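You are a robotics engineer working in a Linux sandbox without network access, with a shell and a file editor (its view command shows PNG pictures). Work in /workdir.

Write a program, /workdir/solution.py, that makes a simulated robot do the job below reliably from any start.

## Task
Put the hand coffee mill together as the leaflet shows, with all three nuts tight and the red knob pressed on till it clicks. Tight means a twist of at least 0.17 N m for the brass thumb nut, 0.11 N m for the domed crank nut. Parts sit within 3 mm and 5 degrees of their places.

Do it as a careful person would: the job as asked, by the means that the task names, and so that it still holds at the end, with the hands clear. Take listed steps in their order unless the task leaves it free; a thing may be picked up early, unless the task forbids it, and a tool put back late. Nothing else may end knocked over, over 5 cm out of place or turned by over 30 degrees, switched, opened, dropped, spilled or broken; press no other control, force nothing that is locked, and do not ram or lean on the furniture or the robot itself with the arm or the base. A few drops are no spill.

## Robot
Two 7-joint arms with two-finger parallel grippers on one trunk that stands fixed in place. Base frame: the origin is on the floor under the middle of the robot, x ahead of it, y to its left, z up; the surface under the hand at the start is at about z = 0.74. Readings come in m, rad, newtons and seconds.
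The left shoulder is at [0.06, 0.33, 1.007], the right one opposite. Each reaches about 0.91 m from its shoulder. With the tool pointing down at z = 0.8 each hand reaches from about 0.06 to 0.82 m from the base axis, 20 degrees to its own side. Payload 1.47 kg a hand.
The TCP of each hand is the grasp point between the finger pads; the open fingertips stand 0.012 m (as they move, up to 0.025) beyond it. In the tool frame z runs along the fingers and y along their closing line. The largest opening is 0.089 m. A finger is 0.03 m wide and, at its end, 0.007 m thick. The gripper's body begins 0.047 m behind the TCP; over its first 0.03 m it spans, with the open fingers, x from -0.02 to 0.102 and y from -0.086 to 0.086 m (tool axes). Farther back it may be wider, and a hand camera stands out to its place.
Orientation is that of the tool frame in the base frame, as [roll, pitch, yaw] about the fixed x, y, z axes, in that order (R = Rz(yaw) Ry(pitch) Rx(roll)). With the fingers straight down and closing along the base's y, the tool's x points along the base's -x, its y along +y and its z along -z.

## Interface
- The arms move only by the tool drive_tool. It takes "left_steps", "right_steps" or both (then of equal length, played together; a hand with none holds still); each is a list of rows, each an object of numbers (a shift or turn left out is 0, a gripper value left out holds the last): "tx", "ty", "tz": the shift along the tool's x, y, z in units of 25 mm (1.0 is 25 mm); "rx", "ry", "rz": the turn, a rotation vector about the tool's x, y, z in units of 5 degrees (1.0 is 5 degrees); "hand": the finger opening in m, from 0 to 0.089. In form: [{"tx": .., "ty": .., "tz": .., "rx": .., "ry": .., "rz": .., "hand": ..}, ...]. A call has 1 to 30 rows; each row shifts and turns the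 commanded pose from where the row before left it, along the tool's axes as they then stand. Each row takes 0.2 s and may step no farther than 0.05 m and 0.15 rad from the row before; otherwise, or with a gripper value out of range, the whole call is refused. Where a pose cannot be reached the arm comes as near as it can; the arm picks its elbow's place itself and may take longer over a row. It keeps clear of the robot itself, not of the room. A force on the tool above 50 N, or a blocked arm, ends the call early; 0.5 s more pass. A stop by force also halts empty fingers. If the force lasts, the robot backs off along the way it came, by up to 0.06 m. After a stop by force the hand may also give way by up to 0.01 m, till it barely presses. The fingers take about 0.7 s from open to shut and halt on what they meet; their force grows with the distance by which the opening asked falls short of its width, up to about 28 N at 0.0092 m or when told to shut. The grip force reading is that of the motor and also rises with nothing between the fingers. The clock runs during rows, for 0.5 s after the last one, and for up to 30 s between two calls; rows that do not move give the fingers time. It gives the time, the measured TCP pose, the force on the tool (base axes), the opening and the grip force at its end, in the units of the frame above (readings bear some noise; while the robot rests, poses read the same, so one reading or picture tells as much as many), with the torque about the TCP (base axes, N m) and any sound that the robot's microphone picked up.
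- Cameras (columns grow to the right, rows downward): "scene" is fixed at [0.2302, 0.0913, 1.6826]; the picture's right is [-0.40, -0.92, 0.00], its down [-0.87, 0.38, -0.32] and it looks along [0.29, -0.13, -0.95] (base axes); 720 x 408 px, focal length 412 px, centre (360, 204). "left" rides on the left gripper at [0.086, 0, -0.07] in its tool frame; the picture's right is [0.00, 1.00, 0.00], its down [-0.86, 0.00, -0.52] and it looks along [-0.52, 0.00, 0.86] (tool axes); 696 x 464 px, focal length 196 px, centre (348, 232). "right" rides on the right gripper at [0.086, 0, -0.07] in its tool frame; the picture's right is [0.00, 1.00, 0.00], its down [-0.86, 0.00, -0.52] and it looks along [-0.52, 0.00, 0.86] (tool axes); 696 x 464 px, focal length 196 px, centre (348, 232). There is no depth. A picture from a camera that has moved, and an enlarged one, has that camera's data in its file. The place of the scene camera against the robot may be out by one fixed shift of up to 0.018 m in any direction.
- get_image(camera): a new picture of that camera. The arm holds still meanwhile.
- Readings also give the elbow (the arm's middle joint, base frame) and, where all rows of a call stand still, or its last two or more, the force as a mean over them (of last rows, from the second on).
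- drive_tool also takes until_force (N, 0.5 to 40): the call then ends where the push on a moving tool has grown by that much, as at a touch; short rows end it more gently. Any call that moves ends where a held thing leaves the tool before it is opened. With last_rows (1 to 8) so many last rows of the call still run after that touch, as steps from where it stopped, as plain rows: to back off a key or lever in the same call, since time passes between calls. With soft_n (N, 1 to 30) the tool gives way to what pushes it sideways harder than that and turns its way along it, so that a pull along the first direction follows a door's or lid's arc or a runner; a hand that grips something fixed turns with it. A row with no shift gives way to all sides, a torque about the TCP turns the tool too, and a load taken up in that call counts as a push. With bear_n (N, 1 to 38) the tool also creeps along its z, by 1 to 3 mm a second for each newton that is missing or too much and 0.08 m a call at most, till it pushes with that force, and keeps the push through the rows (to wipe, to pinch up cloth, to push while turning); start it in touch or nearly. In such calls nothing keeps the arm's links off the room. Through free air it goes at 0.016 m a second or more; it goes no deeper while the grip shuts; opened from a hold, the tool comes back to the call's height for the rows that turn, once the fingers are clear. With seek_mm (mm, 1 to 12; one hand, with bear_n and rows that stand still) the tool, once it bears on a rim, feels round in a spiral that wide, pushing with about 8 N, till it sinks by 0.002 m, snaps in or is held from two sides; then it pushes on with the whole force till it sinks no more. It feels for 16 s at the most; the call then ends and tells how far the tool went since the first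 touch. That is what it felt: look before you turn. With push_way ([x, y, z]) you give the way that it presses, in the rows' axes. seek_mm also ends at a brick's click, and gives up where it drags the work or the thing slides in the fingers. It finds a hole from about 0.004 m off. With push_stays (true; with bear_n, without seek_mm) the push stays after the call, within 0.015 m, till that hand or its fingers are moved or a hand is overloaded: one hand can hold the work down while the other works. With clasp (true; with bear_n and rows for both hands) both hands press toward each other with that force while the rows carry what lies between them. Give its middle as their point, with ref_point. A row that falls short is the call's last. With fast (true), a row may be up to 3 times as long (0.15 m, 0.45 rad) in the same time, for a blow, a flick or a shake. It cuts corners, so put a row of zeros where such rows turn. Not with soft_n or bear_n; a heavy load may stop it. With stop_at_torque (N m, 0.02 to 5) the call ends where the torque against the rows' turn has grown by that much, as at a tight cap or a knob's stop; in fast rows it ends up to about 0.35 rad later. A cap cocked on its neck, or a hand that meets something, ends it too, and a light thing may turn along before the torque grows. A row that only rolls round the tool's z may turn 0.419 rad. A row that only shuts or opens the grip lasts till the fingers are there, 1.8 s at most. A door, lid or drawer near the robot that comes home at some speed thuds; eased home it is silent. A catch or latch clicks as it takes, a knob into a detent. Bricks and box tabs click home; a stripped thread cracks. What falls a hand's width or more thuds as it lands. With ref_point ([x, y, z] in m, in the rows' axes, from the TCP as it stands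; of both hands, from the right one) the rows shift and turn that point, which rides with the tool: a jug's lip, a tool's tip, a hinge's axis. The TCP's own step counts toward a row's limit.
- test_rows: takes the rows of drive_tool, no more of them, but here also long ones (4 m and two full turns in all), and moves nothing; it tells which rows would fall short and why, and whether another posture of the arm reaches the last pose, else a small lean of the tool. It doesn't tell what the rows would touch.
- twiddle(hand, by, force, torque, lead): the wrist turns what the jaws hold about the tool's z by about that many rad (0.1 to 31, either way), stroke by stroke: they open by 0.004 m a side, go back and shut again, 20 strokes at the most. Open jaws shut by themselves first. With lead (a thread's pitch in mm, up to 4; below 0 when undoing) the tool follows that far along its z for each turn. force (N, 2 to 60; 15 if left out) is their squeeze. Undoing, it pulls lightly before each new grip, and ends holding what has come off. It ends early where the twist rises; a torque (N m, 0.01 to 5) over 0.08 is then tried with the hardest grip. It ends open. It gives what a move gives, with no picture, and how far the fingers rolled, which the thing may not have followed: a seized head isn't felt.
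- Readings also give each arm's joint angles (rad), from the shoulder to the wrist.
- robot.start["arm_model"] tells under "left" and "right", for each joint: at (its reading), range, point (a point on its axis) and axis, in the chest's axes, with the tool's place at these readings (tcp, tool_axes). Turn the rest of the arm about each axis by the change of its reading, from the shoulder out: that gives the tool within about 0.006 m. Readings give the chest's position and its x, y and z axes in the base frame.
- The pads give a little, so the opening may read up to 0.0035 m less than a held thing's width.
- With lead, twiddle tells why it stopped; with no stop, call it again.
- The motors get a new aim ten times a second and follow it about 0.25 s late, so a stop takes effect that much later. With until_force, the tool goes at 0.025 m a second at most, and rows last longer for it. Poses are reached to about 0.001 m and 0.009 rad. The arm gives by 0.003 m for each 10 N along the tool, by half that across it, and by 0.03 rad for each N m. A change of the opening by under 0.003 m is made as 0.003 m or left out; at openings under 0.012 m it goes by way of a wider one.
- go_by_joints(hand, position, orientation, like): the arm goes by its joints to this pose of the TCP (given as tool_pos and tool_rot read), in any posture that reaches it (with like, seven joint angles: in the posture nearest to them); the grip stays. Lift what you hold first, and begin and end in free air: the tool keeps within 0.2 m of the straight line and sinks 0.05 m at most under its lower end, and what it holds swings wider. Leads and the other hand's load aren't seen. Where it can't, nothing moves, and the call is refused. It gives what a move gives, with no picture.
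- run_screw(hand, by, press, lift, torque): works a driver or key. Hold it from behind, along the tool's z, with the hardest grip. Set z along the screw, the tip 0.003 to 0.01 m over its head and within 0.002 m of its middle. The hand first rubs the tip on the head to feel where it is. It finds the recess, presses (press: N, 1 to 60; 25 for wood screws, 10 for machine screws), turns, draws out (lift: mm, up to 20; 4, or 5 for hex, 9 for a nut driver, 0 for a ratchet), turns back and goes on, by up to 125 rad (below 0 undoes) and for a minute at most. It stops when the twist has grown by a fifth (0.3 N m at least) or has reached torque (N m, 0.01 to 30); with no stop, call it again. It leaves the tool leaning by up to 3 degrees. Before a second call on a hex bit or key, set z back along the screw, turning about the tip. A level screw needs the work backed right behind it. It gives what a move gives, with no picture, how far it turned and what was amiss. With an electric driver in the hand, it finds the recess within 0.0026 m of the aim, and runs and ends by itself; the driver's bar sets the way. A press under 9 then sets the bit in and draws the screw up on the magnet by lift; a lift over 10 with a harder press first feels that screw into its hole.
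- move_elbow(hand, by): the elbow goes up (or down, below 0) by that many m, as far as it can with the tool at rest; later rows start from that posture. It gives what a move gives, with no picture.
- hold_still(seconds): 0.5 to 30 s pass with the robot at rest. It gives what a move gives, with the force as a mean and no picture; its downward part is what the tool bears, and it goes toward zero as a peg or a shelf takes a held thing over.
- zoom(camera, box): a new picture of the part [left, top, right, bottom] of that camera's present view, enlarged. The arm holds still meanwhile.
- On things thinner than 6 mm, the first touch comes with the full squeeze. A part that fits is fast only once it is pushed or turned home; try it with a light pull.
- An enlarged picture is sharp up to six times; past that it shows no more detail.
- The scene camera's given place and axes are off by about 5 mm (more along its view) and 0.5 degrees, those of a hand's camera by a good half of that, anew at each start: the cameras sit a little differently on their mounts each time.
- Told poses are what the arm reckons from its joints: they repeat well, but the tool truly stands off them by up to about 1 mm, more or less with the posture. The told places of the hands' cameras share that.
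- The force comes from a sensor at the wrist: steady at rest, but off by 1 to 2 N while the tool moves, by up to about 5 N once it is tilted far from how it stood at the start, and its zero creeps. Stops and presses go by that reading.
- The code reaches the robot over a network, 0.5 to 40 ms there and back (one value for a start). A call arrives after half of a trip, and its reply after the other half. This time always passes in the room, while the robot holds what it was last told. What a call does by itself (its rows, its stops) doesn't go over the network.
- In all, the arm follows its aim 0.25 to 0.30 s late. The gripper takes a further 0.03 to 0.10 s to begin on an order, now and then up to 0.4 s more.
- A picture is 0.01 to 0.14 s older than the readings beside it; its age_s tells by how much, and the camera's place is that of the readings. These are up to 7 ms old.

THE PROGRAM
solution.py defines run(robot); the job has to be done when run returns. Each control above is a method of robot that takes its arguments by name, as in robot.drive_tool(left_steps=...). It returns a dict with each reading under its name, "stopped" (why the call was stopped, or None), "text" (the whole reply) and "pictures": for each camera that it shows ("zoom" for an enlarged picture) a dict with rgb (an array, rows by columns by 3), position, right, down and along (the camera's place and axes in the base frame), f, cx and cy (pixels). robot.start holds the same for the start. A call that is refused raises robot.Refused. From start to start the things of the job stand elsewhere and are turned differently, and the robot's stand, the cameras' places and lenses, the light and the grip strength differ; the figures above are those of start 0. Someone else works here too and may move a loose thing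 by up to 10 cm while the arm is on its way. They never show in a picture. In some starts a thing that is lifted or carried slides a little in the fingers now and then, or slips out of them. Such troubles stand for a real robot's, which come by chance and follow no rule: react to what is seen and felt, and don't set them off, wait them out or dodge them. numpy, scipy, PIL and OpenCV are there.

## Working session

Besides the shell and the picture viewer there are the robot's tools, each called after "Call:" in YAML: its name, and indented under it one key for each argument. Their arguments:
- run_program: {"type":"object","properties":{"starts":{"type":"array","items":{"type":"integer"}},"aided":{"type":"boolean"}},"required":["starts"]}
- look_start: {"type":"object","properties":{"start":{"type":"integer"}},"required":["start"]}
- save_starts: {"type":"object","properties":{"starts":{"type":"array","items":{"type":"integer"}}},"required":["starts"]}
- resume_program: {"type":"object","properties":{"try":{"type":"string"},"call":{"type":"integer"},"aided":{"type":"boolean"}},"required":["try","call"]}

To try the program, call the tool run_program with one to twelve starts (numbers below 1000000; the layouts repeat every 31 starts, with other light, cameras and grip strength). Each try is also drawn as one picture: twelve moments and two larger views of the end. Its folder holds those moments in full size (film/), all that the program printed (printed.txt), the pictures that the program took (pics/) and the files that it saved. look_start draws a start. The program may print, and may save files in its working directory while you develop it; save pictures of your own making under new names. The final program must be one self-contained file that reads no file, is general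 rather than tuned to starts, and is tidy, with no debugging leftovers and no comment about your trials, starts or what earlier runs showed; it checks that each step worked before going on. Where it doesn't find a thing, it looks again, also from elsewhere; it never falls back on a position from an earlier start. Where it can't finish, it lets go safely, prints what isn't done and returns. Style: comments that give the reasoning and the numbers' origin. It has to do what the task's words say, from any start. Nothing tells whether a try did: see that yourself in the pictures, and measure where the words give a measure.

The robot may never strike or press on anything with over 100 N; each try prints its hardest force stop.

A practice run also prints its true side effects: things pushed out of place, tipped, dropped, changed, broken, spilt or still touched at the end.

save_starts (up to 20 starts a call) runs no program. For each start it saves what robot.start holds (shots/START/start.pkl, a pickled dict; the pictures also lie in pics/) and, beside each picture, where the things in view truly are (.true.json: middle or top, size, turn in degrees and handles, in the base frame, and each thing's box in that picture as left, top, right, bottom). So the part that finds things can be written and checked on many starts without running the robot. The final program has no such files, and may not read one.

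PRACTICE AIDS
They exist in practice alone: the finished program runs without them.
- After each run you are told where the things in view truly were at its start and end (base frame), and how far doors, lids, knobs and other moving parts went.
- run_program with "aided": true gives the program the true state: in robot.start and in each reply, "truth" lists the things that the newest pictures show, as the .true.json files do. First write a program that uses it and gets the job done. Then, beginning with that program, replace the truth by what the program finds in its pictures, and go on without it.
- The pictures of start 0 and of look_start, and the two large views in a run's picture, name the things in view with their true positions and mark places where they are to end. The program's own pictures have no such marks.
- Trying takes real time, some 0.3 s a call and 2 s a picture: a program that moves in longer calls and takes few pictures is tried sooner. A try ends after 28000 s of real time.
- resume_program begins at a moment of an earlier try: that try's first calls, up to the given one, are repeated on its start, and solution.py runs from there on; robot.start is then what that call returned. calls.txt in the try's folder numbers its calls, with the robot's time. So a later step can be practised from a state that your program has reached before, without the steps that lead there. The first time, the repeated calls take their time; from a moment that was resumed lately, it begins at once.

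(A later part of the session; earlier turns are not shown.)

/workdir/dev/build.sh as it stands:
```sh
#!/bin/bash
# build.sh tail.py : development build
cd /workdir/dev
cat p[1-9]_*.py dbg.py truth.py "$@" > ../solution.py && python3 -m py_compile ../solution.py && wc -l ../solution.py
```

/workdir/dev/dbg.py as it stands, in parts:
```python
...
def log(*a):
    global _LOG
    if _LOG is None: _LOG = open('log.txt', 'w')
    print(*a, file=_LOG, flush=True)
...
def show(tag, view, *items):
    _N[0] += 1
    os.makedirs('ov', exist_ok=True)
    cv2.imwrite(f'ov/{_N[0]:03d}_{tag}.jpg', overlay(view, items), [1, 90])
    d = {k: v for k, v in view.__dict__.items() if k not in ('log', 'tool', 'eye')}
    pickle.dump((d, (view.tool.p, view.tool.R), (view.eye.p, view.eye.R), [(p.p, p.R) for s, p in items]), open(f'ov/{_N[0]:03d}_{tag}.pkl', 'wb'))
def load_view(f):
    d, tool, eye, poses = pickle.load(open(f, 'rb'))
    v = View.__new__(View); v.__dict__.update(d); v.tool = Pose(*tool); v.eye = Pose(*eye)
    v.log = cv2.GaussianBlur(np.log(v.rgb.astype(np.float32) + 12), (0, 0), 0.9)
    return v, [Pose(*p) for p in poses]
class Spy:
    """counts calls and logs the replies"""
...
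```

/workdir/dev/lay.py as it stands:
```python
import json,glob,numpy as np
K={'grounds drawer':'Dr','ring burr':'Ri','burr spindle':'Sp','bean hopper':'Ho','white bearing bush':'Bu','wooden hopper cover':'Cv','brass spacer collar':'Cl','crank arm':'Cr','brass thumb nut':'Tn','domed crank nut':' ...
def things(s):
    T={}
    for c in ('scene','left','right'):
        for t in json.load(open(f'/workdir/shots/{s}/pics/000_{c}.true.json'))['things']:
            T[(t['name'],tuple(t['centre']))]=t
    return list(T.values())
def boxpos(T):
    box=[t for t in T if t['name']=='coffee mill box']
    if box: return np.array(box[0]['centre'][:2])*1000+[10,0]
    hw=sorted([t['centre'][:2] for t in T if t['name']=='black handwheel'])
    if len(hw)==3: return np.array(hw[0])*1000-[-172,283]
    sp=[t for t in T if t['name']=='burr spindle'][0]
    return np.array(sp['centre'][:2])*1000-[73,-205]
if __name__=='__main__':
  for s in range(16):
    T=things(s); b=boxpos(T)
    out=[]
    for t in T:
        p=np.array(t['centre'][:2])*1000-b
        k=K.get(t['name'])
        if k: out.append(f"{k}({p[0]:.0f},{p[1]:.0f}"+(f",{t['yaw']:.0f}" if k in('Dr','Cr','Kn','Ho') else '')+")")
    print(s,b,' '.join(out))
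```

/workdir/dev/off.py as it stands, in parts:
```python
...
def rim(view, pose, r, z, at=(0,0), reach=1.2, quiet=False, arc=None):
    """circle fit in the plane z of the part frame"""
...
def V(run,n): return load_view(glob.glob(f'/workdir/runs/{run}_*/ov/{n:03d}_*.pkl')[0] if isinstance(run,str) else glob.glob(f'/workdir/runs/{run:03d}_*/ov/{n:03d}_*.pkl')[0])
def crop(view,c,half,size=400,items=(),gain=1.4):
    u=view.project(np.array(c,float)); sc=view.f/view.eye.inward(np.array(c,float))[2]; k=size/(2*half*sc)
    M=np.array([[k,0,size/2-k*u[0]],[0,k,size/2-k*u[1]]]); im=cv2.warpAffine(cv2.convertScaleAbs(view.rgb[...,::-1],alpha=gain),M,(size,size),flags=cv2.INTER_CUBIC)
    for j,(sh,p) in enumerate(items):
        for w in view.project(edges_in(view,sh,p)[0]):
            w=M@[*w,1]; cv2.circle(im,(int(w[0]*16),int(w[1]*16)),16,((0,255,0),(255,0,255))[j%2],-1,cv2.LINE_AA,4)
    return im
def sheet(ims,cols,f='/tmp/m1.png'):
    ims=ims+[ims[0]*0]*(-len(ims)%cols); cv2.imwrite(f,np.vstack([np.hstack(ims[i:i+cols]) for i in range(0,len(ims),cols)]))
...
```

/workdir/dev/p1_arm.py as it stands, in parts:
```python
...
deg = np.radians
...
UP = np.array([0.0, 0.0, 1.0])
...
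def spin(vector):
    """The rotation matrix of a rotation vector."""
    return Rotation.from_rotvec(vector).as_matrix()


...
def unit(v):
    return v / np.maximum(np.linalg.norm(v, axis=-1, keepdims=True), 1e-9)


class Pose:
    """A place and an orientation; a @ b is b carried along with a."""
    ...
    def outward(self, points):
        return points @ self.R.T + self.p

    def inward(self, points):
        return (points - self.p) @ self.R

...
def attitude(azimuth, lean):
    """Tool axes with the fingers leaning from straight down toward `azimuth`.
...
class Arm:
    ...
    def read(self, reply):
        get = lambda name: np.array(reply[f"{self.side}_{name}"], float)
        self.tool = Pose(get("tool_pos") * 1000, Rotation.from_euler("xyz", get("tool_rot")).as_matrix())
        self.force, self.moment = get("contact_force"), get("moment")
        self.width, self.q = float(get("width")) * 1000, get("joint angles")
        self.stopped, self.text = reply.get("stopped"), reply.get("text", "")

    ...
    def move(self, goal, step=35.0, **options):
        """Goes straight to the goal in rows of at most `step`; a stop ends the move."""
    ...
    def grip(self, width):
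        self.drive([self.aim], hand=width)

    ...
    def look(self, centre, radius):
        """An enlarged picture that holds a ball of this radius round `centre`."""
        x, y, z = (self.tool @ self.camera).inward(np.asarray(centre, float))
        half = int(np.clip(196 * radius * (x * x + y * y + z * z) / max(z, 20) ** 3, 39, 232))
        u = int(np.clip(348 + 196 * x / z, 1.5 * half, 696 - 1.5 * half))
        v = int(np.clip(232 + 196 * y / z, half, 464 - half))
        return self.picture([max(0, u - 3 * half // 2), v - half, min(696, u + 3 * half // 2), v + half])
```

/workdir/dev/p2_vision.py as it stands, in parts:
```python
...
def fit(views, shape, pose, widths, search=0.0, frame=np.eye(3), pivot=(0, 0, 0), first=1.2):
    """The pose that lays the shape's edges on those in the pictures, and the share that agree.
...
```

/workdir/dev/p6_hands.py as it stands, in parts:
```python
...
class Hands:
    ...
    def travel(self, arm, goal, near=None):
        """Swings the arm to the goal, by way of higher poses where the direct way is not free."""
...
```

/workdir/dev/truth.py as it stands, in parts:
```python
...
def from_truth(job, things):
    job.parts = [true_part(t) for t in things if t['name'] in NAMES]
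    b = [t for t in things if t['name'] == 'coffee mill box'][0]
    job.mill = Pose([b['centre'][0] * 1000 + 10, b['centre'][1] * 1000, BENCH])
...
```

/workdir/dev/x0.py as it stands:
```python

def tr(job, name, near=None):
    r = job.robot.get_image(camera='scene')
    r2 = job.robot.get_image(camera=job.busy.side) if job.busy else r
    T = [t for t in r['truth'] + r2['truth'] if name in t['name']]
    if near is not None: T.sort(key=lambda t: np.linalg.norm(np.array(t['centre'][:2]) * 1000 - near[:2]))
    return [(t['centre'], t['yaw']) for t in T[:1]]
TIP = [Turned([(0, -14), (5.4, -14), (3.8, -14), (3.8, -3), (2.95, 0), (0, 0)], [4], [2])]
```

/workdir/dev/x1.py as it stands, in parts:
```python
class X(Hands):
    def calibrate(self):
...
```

View /tmp/m1.png

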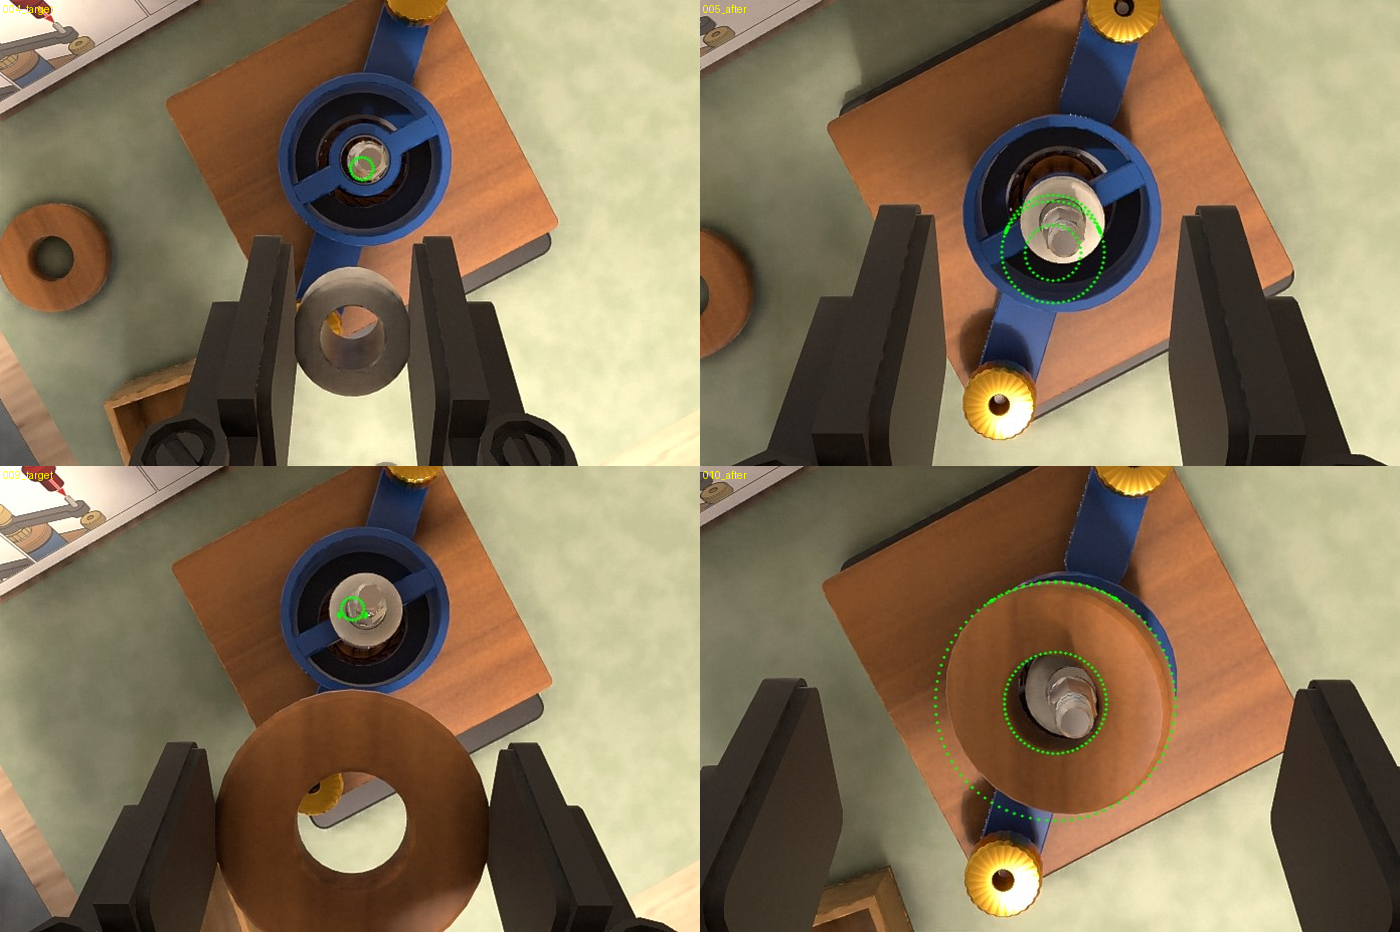

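```bash
cd /workdir; cat > /tmp/a1.py <<'EOF'
exec(open('/workdir/dev/off.py').read())
ims=[]
def held(run,nl,nh,tool_z_pick,kind,rims):
    v0,(p0,)=V(run,nl)
    print(kind.name,'look')
    for r,z in rims: rim(v0,p0,r,z)
    ims.append(crop(v0,p0.p+UP*kind.height,kind.radius+4,450))
    for n in nh:
        v,(p,)=V(run,n)
        z=v.tool.p[2]-(tool_z_pick-740)
        d=unit(p.p+UP*kind.height-v.eye.p); p=Pose(p.p+d*(z-p.p[2])/d[2])
        print(' held',n, 'eye in tool', v.tool.inward(v.eye.p))
        for r,z in rims: rim(v,p,r,z,reach=0.6)
    ims.append(crop(v,p.p+UP*kind.height,kind.radius+4,450))
held(22,1,(2,3),780.8,bush,[(11.8,22),(6.5,23),(6.3,0)])
held(22,6,(7,8),768.9,cover,[(29.5,11),(12.5,11),(12.5,0)])
sheet(ims,4)
EOF
python3 /tmp/a1.py; ls runs/011_start0/ov runs/018_start0/ov runs/020_start0/ov | grep -v pkl | tr '\n' ' '; grep -h "gauge\|^cal" runs/01[1-9]*/log.txt runs/020*/log.txt | cut -c1-120
```

```text
bush look
  z22 r 11.82 centre [0.14 0.04] eye [ 30.25   2.02 177.96] inl 0.86
  z23 r 6.20 centre [0.19 0.05] eye [ 30.21   2.01 176.96] inl 1.00
  z0 r 6.23 centre [0.18 0.02] eye [ 30.21   2.04 199.96] inl 0.48
 held 2 eye in tool [ 82.21  -0.28 -67.9 ]
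  z22 r 11.73 centre [0.02 0.01] eye [ 31.54  -2.84 118.76] inl 0.81
  z23 r 6.51 centre [-0.23 -0.15] eye [ 31.79  -2.68 117.76] inl 0.75
  z0 r 6.48 centre [ 0.18 -0.01] eye [ 31.38  -2.82 140.76] inl 0.49
 held 3 eye in tool [ 82.21  -0.28 -67.9 ]
  z22 r 11.71 centre [-0.07  0.01] eye [ 27.51 -15.28 118.84] inl 0.80
  z23 r 6.22 centre [-0.05  0.01] eye [ 27.49 -15.28 117.84] inl 0.80
  z0 r 6.34 centre [-0.12 -0.07] eye [ 27.56 -15.2  140.84] inl 0.47
cover look
  z11 r 29.23 centre [ 0.49 -0.54] eye [ 31.61   0.6  177.02] inl 0.93
  z11 r 12.27 centre [ 0.35 -0.56] eye [ 31.75   0.62 177.02] inl 0.76
  z0 r 12.11 centre [-0.43 -0.61] eye [ 32.53   0.67 188.02] inl 0.37
 held 7 eye in tool [ 82.21  -0.28 -67.9 ]
  z11 r 28.91 centre [ 0.27 -0.  ] eye [ 32.91  -1.66 117.75] inl 0.81
  z11 r 12.19 centre [0.11 0.03] eye [ 33.07  -1.69 117.75] inl 0.79
  z0 r 12.44 centre [-0.52  0.01] eye [ 33.69  -1.67 128.75] inl 0.71
 held 8 eye in tool [ 82.21  -0.28 -67.9 ]
  z11 r 28.94 centre [ 0.18 -0.05] eye [ 28.48 -16.42 117.75] inl 0.39
  z11 r 12.20 centre [-0.08 -0.06] eye [ 28.74 -16.42 117.75] inl 0.65
  z0 r 12.50 centre [-0.57  0.29] eye [ 29.23 -16.77 128.75] inl 0.63
runs/011_start0/ov: 001_fing.jpg 002_fing.jpg 003_fing.jpg 004_fing.jpg 005_look.jpg 006_held.jpg 007_held.jpg 008_target.jpg 009_after.jpg 010_look.jpg 011_held.jpg 012_held.jpg 013_target.jpg 014_after.jpg 015_look.jpg 016_held.jpg 017_held.jpg 018_target.jpg 019_after.jpg  runs/020_start0/ov: 001_look.jpg 002_held.jpg 003_held.jpg 004_target.jpg 005_after.jpg 006_nut.jpg cal left [-3.79 -0.28  2.1 ] [ 3.03  3.89 -0.82] 0.8880597014925373
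cal right [ 2.03  1.27 -2.43] [-5.54  1.48 -3.38] 0.832089552238806
gauge ring burr [ 0.02 -0.01 -0.98] [ 2.17 -8.99  0.01] 0.8998286
gauge ring burr [ 0.24  0.09 -0.23] [ 0.6  -5.3  -0.01] 0.7910484
gauge spindle [-1.47  0.12  0.28] [-0.28  8.07  0.  ] 0.48091882
gauge spindle [-1.29  0.3  -0.69] [ 2.97 11.17 -0.  ] 0.6839127
gauge hopper [0.13 0.03 0.34] [ -0.04 -15.59  -9.26] 0.63905525
gauge hopper [0.35 0.05 0.09] [ 0.39 -7.9  -7.42] 0.72587305
gauge thumb nut [ 0.18 -0.05 -1.25] [-0.29 -5.47 -0.  ] 0.79229444
gauge thumb nut [ 0.3   0.03 -0.97] [-0.01 -1.29  0.  ] 0.70266706
gauge thumb nut [-0.05 -0.08 -1.35] [-0.26 -9.15 -0.  ] 0.7978734
gauge thumb nut [ 0.46  0.01 -0.94] [ 0.23 -3.43 -0.  ] 0.7533128ls: cannot access 'runs/018_start0/ov': No such file or directory
```

View /tmp/m1.png

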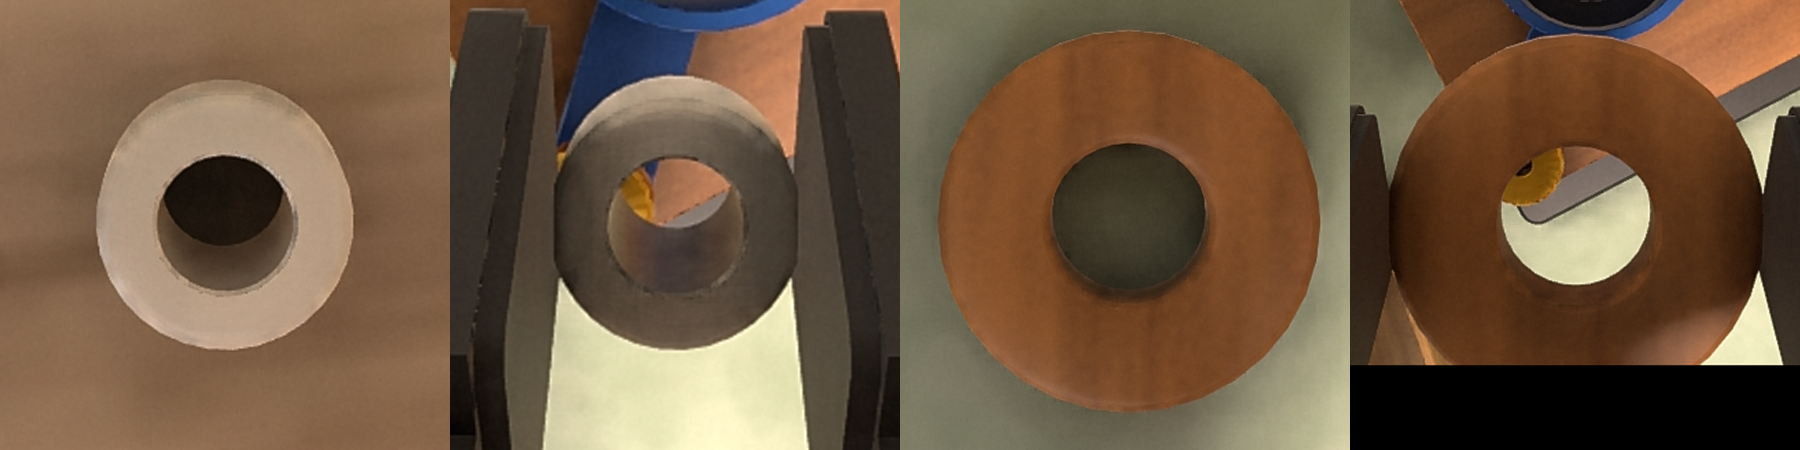

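```bash
cd /workdir; grep -v "^   #" runs/011_start0/log.txt | cut -c1-150; grep -n "w43\|w59\|w12" runs/011_start0/log.txt | cut -c1-100 | head -30; grep -v "^   #" runs/020_start0/log.txt | cut -c1-150 | head; grep -m3 "w2[2-5]" runs/020_start0/log.txt | cut -c1-100; ls runs/01[2-9]*/ov | grep -v pkl | tr '\n' ' '
```

```text
cal left [-3.79 -0.28  2.1 ] [ 3.03  3.89 -0.82] 0.8880597014925373
cal right [ 2.03  1.27 -2.43] [-5.54  1.48 -3.38] 0.832089552238806
== saved cal call 12 clock 21.7
plan ring burr 7.347844230750862 ('left', np.float64(29.999999999999993), np.float64(114.00000000000001))
look ring burr [430.03  -1.99 740.  ] [ 0.03  1.01 -0.  ] 0.0 0.7307674
gauge ring burr [ 0.02 -0.01 -0.98] [ 2.17 -8.99  0.01] 0.8998286
gauge ring burr [ 0.24  0.09 -0.23] [ 0.6  -5.3  -0.01] 0.7910484
target [-1.47 -1.47 -0.  ] 0.0003928916258531649 0.53116024
== saved above ring burr call 26 clock 48.9
seat ring burr [-1.   -1.26 72.08] [0.48 0.21 0.08]
after [-0.64 -1.16 72.78] 0.57128626
== saved ring burr call 30 clock 54.2
plan spindle 3.670531696624387 ('right', np.float64(29.999999999999993), np.float64(15.000000000000012))
look spindle [ 743.32 -239.86  752.  ] [0.32 0.14 0.  ] 0.0 0.47786257
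gauge spindle [-1.47  0.12  0.28] [-0.28  8.07  0.  ] 0.48091882
gauge spindle [-1.29  0.3  -0.69] [ 2.97 11.17 -0.  ] 0.6839127
target [-0.62  1.43  0.  ] 1.0514848453100296e-11 0.6853465
== saved above spindle call 43 clock 72.4
seat spindle [-0.19  1.59 55.46] [0.43 0.16 1.46]
after [-0.19  1.99 54.46] 0.5153963
== saved spindle call 48 clock 82.8
plan hopper 4.909297799113202 ('right', np.float64(29.999999999999993), np.float64(117.0))
look hopper [ 632.82 -177.84  740.  ] [0.82 1.16 0.  ] 0.32125340897533683 0.54374105
gauge hopper [0.13 0.03 0.34] [ -0.04 -15.59  -9.26] 0.63905525
gauge hopper [0.35 0.05 0.09] [ 0.39 -7.9  -7.42] 0.72587305
target [-0.47  1.28 -0.  ] 0.059825082365851136 0.5243662
== saved above hopper call 61 clock 105.6
seat hopper [ 0.02  2.08 85.92] [0.49 0.8  1.92]
after [ 0.44  2.49 89.95] 0.6306786
== saved hopper call 65 clock 112.8
19:   #19 t38.9 l drive 1  p[432.3  -6.9 783. ] F[0.4, 0.0, -0.2] M[-0.01, 0.05, 0.03] w43.5
20:   #20 t40.5 l drive 5  p[431.4  -6.3 842.1] F[0.3, 0.2, -1.7] M[0.01, 0.06, 0.02] w43.5
22:   #22 t45.6 l go_by 0  p[611.1  -0.6 939.3] F[0.2, -0.1, -1.0] M[0.03, 0.03, -0.01] w43.5
23:   #23 t46.6 l go_by 0  p[624.2  -9.5 888.7] F[0.0, 0.0, -1.1] M[0.01, 0.0, -0.04] w43.5
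26:   #25 t47.7 l drive 2  p[663.5 -33.8 881.4] F[0.2, 0.0, -1.0] M[0.01, 0.01, -0.03] w43.5
27:   #26 t48.9 l drive 3 {'until_force': 5} p[664.  -33.3 870.9] F[0.4, 0.0, -1.1] M[0.0, 0.03, -0.
29:   #27 t51.9 l drive 14 {'until_force': 4} p[663.9 -33.4 856.2] F[0.4, -0.1, 0.2] M[-0.01, -0.02,
42:   #37 t66.8 r drive 1  p[ 732.8 -242.6  840.6] F[0.0, 0.1, 0.4] M[-0.03, 0.04, -0.03] w12.1
43:   #38 t68.3 r drive 5  p[ 732.3 -243.5  900.1] F[0.2, 0.0, -1.6] M[0.0, 0.09, -0.01] w12.1
45:   #40 t70.2 r go_by 0  p[632.5 -56.  945.3] F[0.6, 0.0, -1.2] M[0.02, 0.18, 0.04] w12.1
48:   #42 t71.3 r drive 1  p[659.  -40.1 937.6] F[0.2, -0.4, -1.5] M[0.02, 0.1, 0.02] w12.1
49:   #43 t72.4 r drive 3 {'until_force': 5} p[659.5 -39.8 928.4] F[-0.1, -0.1, -1.8] M[-0.01, 0.02,
51:   #44 t79.0 r drive 30 {'until_force': 4} p[659.5 -39.6 884.7] F[0.2, -0.3, -0.7] M[-0.03, 0.07,
52:   #45 t80.2 r drive 4 {'until_force': 4} p[659.6 -39.6 884.7] F[0.3, -0.2, -0.9] M[-0.02, 0.02, 
65:   #55 t95.5 r drive 1  p[ 636.5 -184.1  794.1] F[0.1, -0.2, 0.2] M[-0.02, -0.01, -0.02] w59.2
66:   #56 t97.0 r drive 5  p[ 636.4 -184.9  853.6] F[0.0, 0.1, -1.3] M[-0.06, 0.0, 0.0] w59.2
68:   #58 t99.5 r go_by 0  p[654.6 -95.  993.8] F[-0.3, -0.4, -1.7] M[0.04, -0.03, -0.02] w59.2
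71:   #60 t100.6 r drive 2  p[667.6 -42.1 985.7] F[-0.4, -0.6, -1.1] M[0.02, -0.04, -0.04] w59.2
72:   #61 t105.6 r drive 22 {'until_force': 5} p[667.3 -40.8 900.7] F[0.0, -0.1, -1.0] M[-0.05, 0.03
74:   #62 t109.7 r drive 19 {'until_force': 4} p[667.7 -40.7 879.4] F[0.2, 0.3, 0.7] M[-0.03, -0.03,
plan thumb nut 4.470548224603781 ('right', np.float64(29.999999999999993), np.float64(-114.00000000000001))
look thumb nut [ 491.24 -142.65  740.  ] [ 0.24  0.35 -0.  ] 0.0 0.7701246
gauge thumb nut [-0.05 -0.08 -1.35] [-0.26 -9.15 -0.  ] 0.7978734
gauge thumb nut [ 0.46  0.01 -0.94] [ 0.23 -3.43 -0.  ] 0.7533128
target [-2.29  1.1   0.  ] -0.011913514280726118 0.55392987
== saved above thumb nut call 196 clock 354.4
seat thumb nut [ 46.27 -47.76  95.39] [-0.13 -0.15 -1.11]
after [ 46.67 -47.78  94.09] 0.68
== saved thumb nut call 200 clock 359.1
stroke ('right', np.float64(30.0), array([96., 48.]), array([ 0.19,  0.87,  0.  ,  1.07,  0.56,  1.21, -1.68]), np.float64(4.8))
   #189 t342.1 r drive 1  p[ 494.1 -137.1  774.5] F[-0.6, -0.2, 0.8] M[0.06, -0.05, 0.01] w23.1
   #190 t343.6 r drive 5  p[ 493.1 -137.5  834.7] F[-0.2, 0.0, -0.8] M[-0.03, -0.02, -0.01] w23.1
   #192 t351.0 r go_by 0  p[ 692.6 -130.6  955.1] F[-0.5, 0.0, 0.1] M[-0.05, -0.04, -0.05] w23.1
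001_look.jpg 002_held.jpg 003_held.jpg 004_target.jpg 
```

```bash
cd /workdir; cat > /tmp/a1.py <<'EOF'
exec(open('/workdir/dev/off.py').read())
def held(run,nl,nh,tool_z_pick,kind,rims):
    v0,(p0,)=V(run,nl)
    for r,z in rims:
        c,r0,e0=rim(v0,p0,r,z,quiet=True,reach=.8); out=[]
        for n in nh:
            v,(p,)=V(run,n)
            zz=v.tool.p[2]-(tool_z_pick-740)
            d=unit(p.p+UP*kind.height-v.eye.p); p=Pose(p.p+d*(zz-p.p[2])/d[2],p.R)
            c,r1,e1=rim(v,p,r,z,reach=0.6,quiet=True)
            k=r0/r1; e=(k-1)/(1/e1[2]-k/e0[2]); out+=[r1,e,r0*(1+e/e0[2])]
        print(kind.name,r,z,'look r',round(r0,2),'held r,e,true',np.array(out))
held(22,1,(2,3),780.8,bush,[(11.8,22),(6.3,23)])
held(22,6,(7,8),768.9,cover,[(29.2,11),(12.3,11)])
held(11,5,(6,7),783,ring,[(21.5,24),(17.6,24),(15.5,0)])
held(11,15,(16,17),794.1,hopper,[(29,49.7),(25.7,50),(12.1,50),(8.2,50)])
held(20,1,(2,3),774.5,thumb_nut,[(11.8,18.7),(3.4,19)])
EOF
python3 /tmp/a1.py; cat dev/fing.py | head -100
```

```text
bush 11.8 22 look r 11.82 held r,e,true [11.73  2.62 11.99 11.72  3.   12.01]
bush 6.3 23 look r 6.2 held r,e,true [ 6.22 -1.21  6.16  6.22 -0.92  6.17]
cover 29.2 11 look r 29.23 held r,e,true [28.91  4.06 29.91 28.9   4.12 29.91]
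cover 12.3 11 look r 12.27 held r,e,true [12.24  1.03 12.34 12.21  1.64 12.38]
ring burr 21.5 24 look r 21.44 held r,e,true [21.26  2.96 21.79 21.36  1.23 21.58]
ring burr 17.6 24 look r 17.68 held r,e,true [17.39  6.15 18.29 17.34  7.36 18.41]
ring burr 15.5 0 look r 15.34 held r,e,true [15.32  0.64 15.39 15.31  0.97 15.42]
hopper 29 49.7 look r 29.45 held r,e,true [29.13  3.55 30.06 29.11  3.91 30.12]
hopper 25.7 50 look r 25.98 held r,e,true [25.72  3.31 26.48 25.79  2.42 26.35]
hopper 12.1 50 look r 12.41 held r,e,true [12.02 10.97 13.2  12.16  6.8  12.9 ]
hopper 8.2 50 look r 8.31 held r,e,true [8.23 3.54 8.49 8.25 2.73 8.45]
thumb nut 11.8 18.7 look r 12.04 held r,e,true [11.88  5.17 12.38 11.84  6.82 12.49]
thumb nut 3.4 19 look r 3.41 held r,e,true [ 3.26 19.1   3.76  3.25 20.55  3.79]
import numpy as np, cv2, pickle, glob, json
from scipy.spatial.transform import Rotation as Rot
from scipy.optimize import least_squares
from scipy.ndimage import map_coordinates
np.set_printoptions(suppress=True,precision=2,linewidth=150)
CAM=np.array([86,0,-70.]); a=np.radians(31.13)
M0=np.array([[0,1,0],[-np.cos(a),0,-np.sin(a)],[-np.sin(a),0,np.cos(a)]]).T
names='sl b c d e g pad y0 L bx bz'.split()
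S0=np.array([0,7.0,18,12,-1,15.5,0,9.2,54.5,30,-47])
def edges(w,S):
    sl,b,c,d,e,g,pad,y0,L,bx,bz=S;a=15;zt=25
    h=w*500; z=zt-L+np.sqrt(L*L-(h-y0)**2)
    E=[((a,h+2.8,z),(a,h+b-.8,z),(0,0,1),6),((a,h+b,z-1.5),(a,h+b,z-c+2.5),(0,1,0),12),
       ((a,h+d+sl/7,z-c-2),(a,h+d+sl,z-c-14),(0,1,0),12),
       ((9,h+pad,z-e),(-9,h+pad,z-e),(0,-1,0),12),((-g,h+pad,z-5),(-g,h+pad,z-30),(0,-1,0),14)]
    if w<0.06: E.append(((a,h+b+2.5,z-c),(a,h+d-.8,z-c),(0,0,1),6))
    if w<0.03: E.append(((bx,h+4,bz),(bx,h+14,bz),(-1,0,0),16))
    P,T,N,K=[],[],[],[]
    for sg in (1,-1):
        m=np.array([1,sg,1])
        for k,(p,q,n,cnt) in enumerate(E):
            p=np.array(p)*m;q=np.array(q)*m
            P+=list(np.linspace(p,q,cnt));T+=[(q-p)/np.linalg.norm(q-p)]*cnt;N+=[np.array(n)*m]*cnt;K+=[k]*cnt
    return np.array(P),np.array(T),np.array(N),np.array(K)
def proj(p,x,P):
    v=(P-CAM-x[:3])@(Rot.from_rotvec(x[3:]/1000).as_matrix()@M0)
    return np.array([p['cx'],p['cy']])+p['f']*v[:,:2]/v[:,2:]
def measure(p,x,w,S,rng,wide=False):
    P,T,N,K=edges(w,S);u=proj(p,x,P);t=proj(p,x,P+T*.1)-u;n=np.c_[-t[:,1],t[:,0]];n/=np.linalg.norm(n,axis=1)[:,None]
    n*=np.sign(((proj(p,x,P+N*.1)-u)*n).sum(1))[:,None]
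    g=cv2.GaussianBlur(p['rgb'].astype(np.float32).mean(2),(0,0),.8)
    s=np.arange(-rng,rng+.01,.5); n=n*np.where((K==6)&wide,3,1)[:,None]; uv=u[:,None]+s[None,:,None]*n[:,None]
    I=map_coordinates(g,[uv[...,1]-.5,uv[...,0]-.5],order=1,mode='nearest')
    G=np.gradient(I,axis=1);k=G[:,1:-1].argmax(1)+1;i=np.arange(len(k))
    off=s[k]+.5*.5*(G[i,k-1]-G[i,k+1])/np.minimum(G[i,k-1]-2*G[i,k]+G[i,k+1],-1e-6)
    off=np.clip(off,-rng,rng)
    return u+n*off[:,None],n/np.linalg.norm(n,axis=1)[:,None]*(G[i,k]>1)[:,None],G[i,k],K
sets={}
for f in sorted(glob.glob('/workdir/runs/006*/grip.pkl')):
    for side,w,p,_,_ in pickle.load(open(f,'rb')): sets.setdefault((f[-16:-9],side),[]).append((w,p))
from PIL import Image
for side,ids in (('right',((6,.0887),(9,.06),(15,.0121))),('left',((22,.0887),(25,.06),(31,.0121)))):
    for i,w in ids:
        p=json.load(open(f'/workdir/runs/005_start0/pics/{i:03d}_zoom.json'));p['rgb']=np.array(Image.open(f'/workdir/runs/005_start0/pics/{i:03d}_zoom.png').convert('RGB'))
        sets.setdefault(('0',side),[]).append((w,p))
keys=list(sets);X=np.zeros((len(keys),6));S=S0.copy()
def coarse(ws):
    G=[cv2.GaussianBlur(np.log(p['rgb'].astype(np.float32).mean(2)+8),(0,0),2.5) for w,p in ws]
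    best=[]
    for d in np.mgrid[-7:7.1:.7,-7:7.1:.7,-6:6.1:2].reshape(3,-1).T:
        x=np.r_[M0@d,0,0,0];sc=0
        for (w,p),g,(P,T,N,K) in zip(ws,G,[edges(w,S) for w,p in ws] if not best else EE):
            k=K<6
            a=proj(p,x,(P+N*.8)[k]).astype(int).clip(0,[695,463]);b=proj(p,x,(P-N*.8)[k]).astype(int).clip(0,[695,463])
            sc+=np.clip(g[a[:,1],a[:,0]]-g[b[:,1],b[:,0]],-.3,.3).sum()
        if not best: EE=[edges(w,S) for w,p in ws]
        best.append((sc,tuple(x)))
    return max(best)[1]
X=np.array([coarse(sets[k]) for k in keys]);print(X[:,:3])
for it,rng in enumerate((12,12,8,5,3,3,3,3)):
    obs=[[measure(p,X[i],w,S,rng,it<2) for w,p in sets[k]] for i,k in enumerate(keys)]
    def res(v,split=False):
        S=v[:11];X=v[11:].reshape(-1,6);r=[]
        for i,k in enumerate(keys):
            for (w,p),(u,n,g,K) in zip(sets[k],obs[i]):
                r.append(((proj(p,X[i],edges(w,S)[0])-u)*n).sum(1))
        if split: return r
        return np.r_[np.concatenate(r),X[:,:3].ravel()*.05,X[:,3:].ravel()*.03,(S-S0)*np.r_[[.1]*10,10]]
    v=np.r_[S,X.ravel()]
    for _ in range(3):
        r0=res(v);W=1/np.sqrt(1+(r0/(rng/6))**2);W[-len(v):]=1
        v=least_squares(lambda v:res(v)*W,v,max_nfev=3).x
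    S=v[:11];X=v[11:].reshape(-1,6)
    print(rng,np.median(np.abs(np.concatenate(res(v,True)))),dict(zip(names,S.round(2).tolist())))
print(X)
r=res(v,True)
for j in range(3):
    K=obs[0][j][3]; rr=np.array(r[j:18:3]); half=np.arange(len(K))<len(K)//2
    print([ (np.median(rr[:,(K==k)&half]).round(2).item(),np.median(rr[:,(K==k)&~half]).round(2).item()) for k in np.unique(K)])
ims=[]
for w,p in sets[keys[0]][::2]:
    im=p['rgb'][...,::-1].copy();im=cv2.convertScaleAbs(im,alpha=1.6)
    for u in proj(p,X[0],edges(w,S)[0]): cv2.circle(im,(int(u[0]*16-8),int(u[1]*16-8)),16,(0,255,0),-1,shift=4)
    ims.append(im)
cv2.imwrite('/workdir/pics/t.png',np.hstack(ims))
pickle.dump((keys,X,S),open('/workdir/dev/fing.pkl','wb'))

for i,k in enumerate(keys):
    J=np.array([(res(v+np.eye(len(v))[11+6*i+j]*.01)-res(v))/.01 for j in range(6)]).T
    print(np.sqrt(np.diag(np.linalg.inv(J.T@J))),np.median(np.abs(np.concatenate(r[3*i:3*i+3]))).round(2))
ims=[]
for i in (2,3,4,5):
    w,p=sets[keys[i]][2]
    im=p['rgb'][...,::-1].copy();im=cv2.convertScaleAbs(im,alpha=1.6)
    for u in proj(p,X[i],edges(w,S)[0]): cv2.circle(im,(int(u[0]*16-8),int(u[1]*16-8)),16,(0,255,0),-1,shift=4)
    ims.append(im[:,170:520])
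cv2.imwrite('/workdir/pics/t.png',np.hstack(ims))
```

```bash
cd /workdir/dev; cat > x4.py <<'EOF'

def run(robot):
    job = X(Spy(robot)); from_truth(job, robot.start['truth'] + [dict(name='coffee mill box', centre=[.71, 0, 0])])
    job.calibrate()
    part = min([p for p in job.parts if p.kind in (bush, collar, ring, thumb_nut)], key=lambda p: np.linalg.norm(p.pose.p[:2] - [470, 0]) + 60 * (p.kind is not bush))
    log(part.kind.name, part.pose.p); print(part.kind.name)
    for arm in job.arms[::-1]:
        R = attitude(0, deg(30)); c = part.pose.p + part.kind.height * UP
        first = True
        for h, d in ((140, 45), (260, 80)):
            for dx, dy in ((-1, 0), (0.5, 0), (0, 1), (0, -1)):
                g = Pose(c + [dx * d, dy * d, h] - R @ arm.camera.p, R)
                if first: job.travel(arm, g); arm.grip(88); first = False
                else: arm.move(g)
                v = arm.look(c, 30)
                p, sup = fit([v], part.kind.shape, part.pose, [9, 9, 0, 0, 0, 0], search=6)
                log(arm.side, p.p, sup); show(arm.side, v, (part.kind.shape, p))
EOF
./build.sh x0.py x1.py x4.py
```

```text
1029 ../solution.py
```

Call:
run_program:
  starts: [0,1,2]
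  aided: true

```text
start 0: the program ran to its end; ended at 56 s after 47 calls; force stops 0; side effects: none; picture: runs/023_start0/film.png
truly, at the start (base frame, m): grounds drawer middle [0.565, 0.121, 0.759], turned -101.0 degrees; ring burr middle [0.43, -0.003, 0.752], turned 39.0 degrees; burr spindle middle [0.743, -0.24, 0.816], turned -90.0 degrees; bean hopper middle [0.632, -0.179, 0.765], turned -48.0 degrees; white bearing bush middle [0.414, -0.152, 0.751], turned -171.0 degrees; wooden hopper cover middle [0.706, 0.134, 0.745], turned -4.0 degrees; brass spacer collar middle [0.464, 0.169, 0.745], turned 39.0 degrees; crank arm middle [0.343, 0.128, 0.753], turned -159.0 degrees; brass thumb nut middle [0.544, 0.039, 0.749], turned -114.0 degrees; brass thumb nut middle [0.491, -0.143, 0.749], turned -144.0 degrees; domed crank nut middle [0.493, 0.041, 0.751], turned -115.0 degrees; red crank knob middle [0.659, -0.299, 0.754], turned 169.0 degrees; black handwheel middle [0.498, 0.248, 0.746], turned -90.0 degrees; black handwheel middle [0.574, 0.248, 0.746], turned -90.0 degrees; black handwheel middle [0.65, 0.248, 0.746], turned -90.0 degrees; coffee mill box middle [0.66, -0.035, 0.791], turned -90.0 degrees
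truly, at the end (base frame, m): grounds drawer middle [0.565, 0.121, 0.759], turned -101.0 degrees; ring burr middle [0.43, -0.003, 0.752], turned 39.0 degrees; burr spindle middle [0.743, -0.24, 0.816], turned -90.0 degrees; bean hopper middle [0.632, -0.179, 0.765], turned -48.0 degrees; white bearing bush middle [0.414, -0.152, 0.751], turned -171.0 degrees; wooden hopper cover middle [0.706, 0.134, 0.745], turned -4.0 degrees; brass spacer collar middle [0.464, 0.169, 0.745], turned 39.0 degrees; crank arm middle [0.343, 0.128, 0.753], turned -159.0 degrees; brass thumb nut middle [0.544, 0.039, 0.749], turned -114.0 degrees; brass thumb nut middle [0.491, -0.143, 0.749], turned -144.0 degrees; domed crank nut middle [0.493, 0.041, 0.751], turned -115.0 degrees; red crank knob middle [0.659, -0.299, 0.754], turned 169.0 degrees; coffee mill box middle [0.66, -0.035, 0.791], turned -90.0 degrees; white stone filter middle [0.403, -0.532, 0.757], turned -90.0 degrees; coffee carafe middle [0.488, -0.532, 0.776], turned -90.0 degrees; drip tower stand middle [0.533, -0.395, 0.854], turned -90.0 degrees
ring burr

start 1: the program ran to its end; ended at 57 s after 48 calls; force stops 0; side effects: none; picture: runs/023_start1/film.png
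truly, at the start (base frame, m): grounds drawer middle [0.635, 0.197, 0.759], turned -52.0 degrees; ring burr middle [0.558, -0.021, 0.752], turned -24.0 degrees; burr spindle middle [0.794, -0.189, 0.816], turned -91.0 degrees; bean hopper middle [0.688, -0.12, 0.765], turned -45.0 degrees; white bearing bush middle [0.735, -0.251, 0.751], turned 88.0 degrees; wooden hopper cover middle [0.75, 0.156, 0.745], turned 2.0 degrees; brass spacer collar middle [0.518, 0.198, 0.745], turned -58.0 degrees; crank arm middle [0.516, -0.114, 0.753], turned 172.0 degrees; brass thumb nut middle [0.557, 0.095, 0.749], turned 163.0 degrees; brass thumb nut middle [0.444, 0.104, 0.749], turned 95.0 degrees; domed crank nut middle [0.428, -0.139, 0.751], turned 12.0 degrees; red crank knob middle [0.545, -0.232, 0.754], turned 80.0 degrees; black handwheel middle [0.548, 0.298, 0.746], turned -90.0 degrees; black handwheel middle [0.624, 0.298, 0.746], turned -90.0 degrees; blue index cap middle [0.512, 0.478, 0.747], turned -90.0 degrees; black handwheel middle [0.7, 0.298, 0.746], turned -90.0 degrees
truly, at the end (base frame, m): grounds drawer middle [0.635, 0.197, 0.759], turned -52.0 degrees; ring burr middle [0.558, -0.021, 0.752], turned -24.0 degrees; burr spindle middle [0.794, -0.189, 0.816], turned -91.0 degrees; bean hopper middle [0.688, -0.12, 0.765], turned -45.0 degrees; white bearing bush middle [0.735, -0.251, 0.751], turned 88.0 degrees; wooden hopper cover middle [0.75, 0.156, 0.745], turned 2.0 degrees; brass spacer collar middle [0.518, 0.198, 0.745], turned -58.0 degrees; crank arm middle [0.516, -0.114, 0.753], turned 172.0 degrees; brass thumb nut middle [0.557, 0.095, 0.749], turned 163.0 degrees; brass thumb nut middle [0.444, 0.104, 0.749], turned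 95.0 degrees; domed crank nut middle [0.428, -0.139, 0.751], turned 12.0 degrees; red crank knob middle [0.545, -0.232, 0.754], turned 80.0 degrees; coffee mill box middle [0.71, 0.015, 0.791], turned -90.0 degrees; drip tower stand middle [0.583, -0.345, 0.854], turned -90.0 degrees; spindle rest middle [0.794, -0.189, 0.753], turned -91.0 degrees; white stone filter middle [0.453, -0.482, 0.757], turned -90.0 degrees
ring burr

start 2: the program ran to its end; ended at 55 s after 47 calls; force stops 0; side effects: none; picture: runs/023_start2/film.png
truly, at the start (base frame, m): grounds drawer middle [0.454, 0.125, 0.759], turned -28.0 degrees; ring burr middle [0.651, -0.297, 0.752], turned 173.0 degrees; burr spindle middle [0.743, -0.24, 0.816], turned -90.0 degrees; bean hopper middle [0.638, -0.17, 0.765], turned -45.0 degrees; white bearing bush middle [0.608, 0.124, 0.751], turned -135.0 degrees; wooden hopper cover middle [0.694, 0.152, 0.745], turned -94.0 degrees; brass spacer collar middle [0.401, -0.137, 0.745], turned -1.0 degrees; crank arm middle [0.496, -0.031, 0.753], turned -85.0 degrees; brass thumb nut middle [0.452, -0.195, 0.749], turned -124.0 degrees; brass thumb nut middle [0.403, 0.0, 0.749], turned -22.0 degrees; domed crank nut middle [0.517, -0.144, 0.751], turned -157.0 degrees; red crank knob middle [0.441, -0.071, 0.754], turned -56.0 degrees; drip tower stand middle [0.533, -0.395, 0.854], turned -90.0 degrees; black handwheel middle [0.498, 0.248, 0.746], turned -90.0 degrees; coffee mill box middle [0.66, -0.035, 0.791], turned -90.0 degrees; black handwheel middle [0.574, 0.248, 0.746], turned -90.0 degrees
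truly, at the end (base frame, m): grounds drawer middle [0.454, 0.125, 0.759], turned -28.0 degrees; ring burr middle [0.651, -0.297, 0.752], turned 173.0 degrees; burr spindle middle [0.743, -0.24, 0.816], turned -90.0 degrees; bean hopper middle [0.638, -0.17, 0.765], turned -45.0 degrees; white bearing bush middle [0.608, 0.124, 0.751], turned -135.0 degrees; wooden hopper cover middle [0.694, 0.152, 0.745], turned -94.0 degrees; brass spacer collar middle [0.401, -0.137, 0.745], turned -1.0 degrees; crank arm middle [0.496, -0.031, 0.753], turned -85.0 degrees; brass thumb nut middle [0.452, -0.195, 0.749], turned -124.0 degrees; brass thumb nut middle [0.403, 0.0, 0.749], turned -22.0 degrees; domed crank nut middle [0.517, -0.144, 0.751], turned -157.0 degrees; red crank knob middle [0.441, -0.071, 0.754], turned -56.0 degrees; coffee mill box middle [0.66, -0.035, 0.791], turned -90.0 degrees; white stone filter middle [0.403, -0.532, 0.757], turned -90.0 degrees; coffee carafe middle [0.488, -0.532, 0.776], turned -90.0 degrees; drip tower stand middle [0.533, -0.395, 0.854], turned -90.0 degrees
thumb nut
```

```bash
cd /workdir; cat > /tmp/a2.py <<'EOF'
exec(open('/workdir/dev/off.py').read())
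from scipy.optimize import least_squares
for s,(r,z) in ((0,(21.5,24)),(1,(21.5,24)),(2,(12,18.7))):
    print(open(f'runs/023_start{s}/log.txt').read().count('\n'),[l for l in open(f'runs/023_start{s}/log.txt') if l.startswith('cal')])
    for side in ('left','right'):
        O=[]
        for f in sorted(glob.glob(f'runs/023_start{s}/ov/*_{side}.pkl')):
            v,(p,)=load_view(f); c,rr,e=rim(v,p,r,z,quiet=True,reach=.8); P=p.outward(c); w=v.eye.inward(P)
            O.append((v,w[:2]/w[2],rr/w[2],P))
        def res(x,usef,wr):
            out=[]
            for v,uv,rho,P in O:
                eye=v.eye@Pose([0,0,x[4]],spin([x[6]/1000,x[7]/1000,x[8]/1000])); w=eye.inward(np.r_[x[:2],740+z+x[2]]); k=1+usef*x[5]/100
                out+=[*((w[:2]/w[2]*k-uv)*w[2]),(x[3]/w[2]*k-rho)*w[2]*wr]
            return np.r_[out,x[2]*10,x[5]*.001,x[6:]*.01]
        for usef in (0,1):
            q=least_squares(res,[*O[0][3][:2],0,r,0,0,0,0,0],args=(usef,3)); print(s,side,usef,'xy',q.x[:2],'r %.2f camz %.2f f%% %.2f'%tuple(q.x[3:6]),'rot',q.x[6:],'rms %.2f'%np.sqrt(np.mean(q.fun[:-5]**2)))
        print('   radii',np.array([rho*v.eye.inward(P)[2] for v,uv,rho,P in O]))
EOF
python3 /tmp/a2.py
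```

```text
46 ['cal left [-3.86 -0.29  2.08] [ 3.11  4.62 -1.05] 0.8880597014925373\n', 'cal right [ 2.    1.23 -2.43] [-5.74  1.7  -3.52] 0.8395522388059702\n']
0 left 0 xy [429.31  -3.44] r 21.97 camz -2.98 f% 0.00 rot [-9.61 -0.04  0.65] rms 0.18
0 left 1 xy [429.31  -3.44] r 21.97 camz -2.88 f% -0.06 rot [-9.65 -0.04  0.65] rms 0.18
   radii [21.66 21.32 21.58 21.57 21.83 21.57 21.76 21.74]
0 right 0 xy [430.06  -1.3 ] r 21.87 camz -2.47 f% 0.00 rot [-2.92 -0.26  1.69] rms 0.25
0 right 1 xy [430.03  -1.31] r 21.87 camz -2.02 f% -0.26 rot [-3.1  -0.22  1.69] rms 0.24
   radii [21.43 21.42 21.62 21.57 21.81 21.43 21.8  21.54]
47 ['cal left [ 1.34 -1.35  0.4 ] [3.89 5.01 3.75] 0.7798507462686567\n', 'cal right [-2.97  0.39  6.46] [ 4.7  24.02 -0.15] 0.5708955223880597\n']
1 left 0 xy [558.43 -21.68] r 22.05 camz -3.35 f% -0.00 rot [-9.78  1.25 -3.17] rms 0.24
1 left 1 xy [558.34 -21.67] r 22.06 camz -2.19 f% -0.67 rot [-10.29   1.2   -3.17] rms 0.22
   radii [21.67 21.53 21.53 21.56 21.81 21.84 21.78 21.55]
1 right 0 xy [556.9  -19.29] r 21.85 camz -1.55 f% 0.00 rot [-24.05  -6.54   3.43] rms 0.37
1 right 1 xy [556.84 -19.29] r 21.86 camz -0.35 f% -0.70 rot [-24.5   -6.58   3.43] rms 0.36
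   radii [21.83 21.53 21.82 21.54 22.1  21.44 21.84 21.43]
46 ['cal left [-1.36  0.94  1.46] [-3.1  11.61 -5.28] 0.7611940298507462\n', 'cal right [-1.17 -1.96  0.96] [0.18 6.12 2.81] 0.8022388059701493\n']
2 left 0 xy [402.61   0.8 ] r 12.25 camz -4.85 f% -0.00 rot [-8.63 -2.55  0.75] rms 0.25
2 left 1 xy [402.49   0.78] r 12.24 camz -2.56 f% -1.18 rot [-9.34 -2.49  0.75] rms 0.21
   radii [11.95 11.88 11.85 11.91 11.99 12.04 11.92 11.94]
2 right 0 xy [402.55  -0.38] r 12.24 camz -4.46 f% 0.00 rot [-6.8   3.61 -2.45] rms 0.24
2 right 1 xy [402.4   -0.36] r 12.24 camz -2.07 f% -1.24 rot [-7.6   3.59 -2.45] rms 0.19
   radii [11.92 11.89 11.88 11.96 12.04 12.01 11.91 12.02]
```

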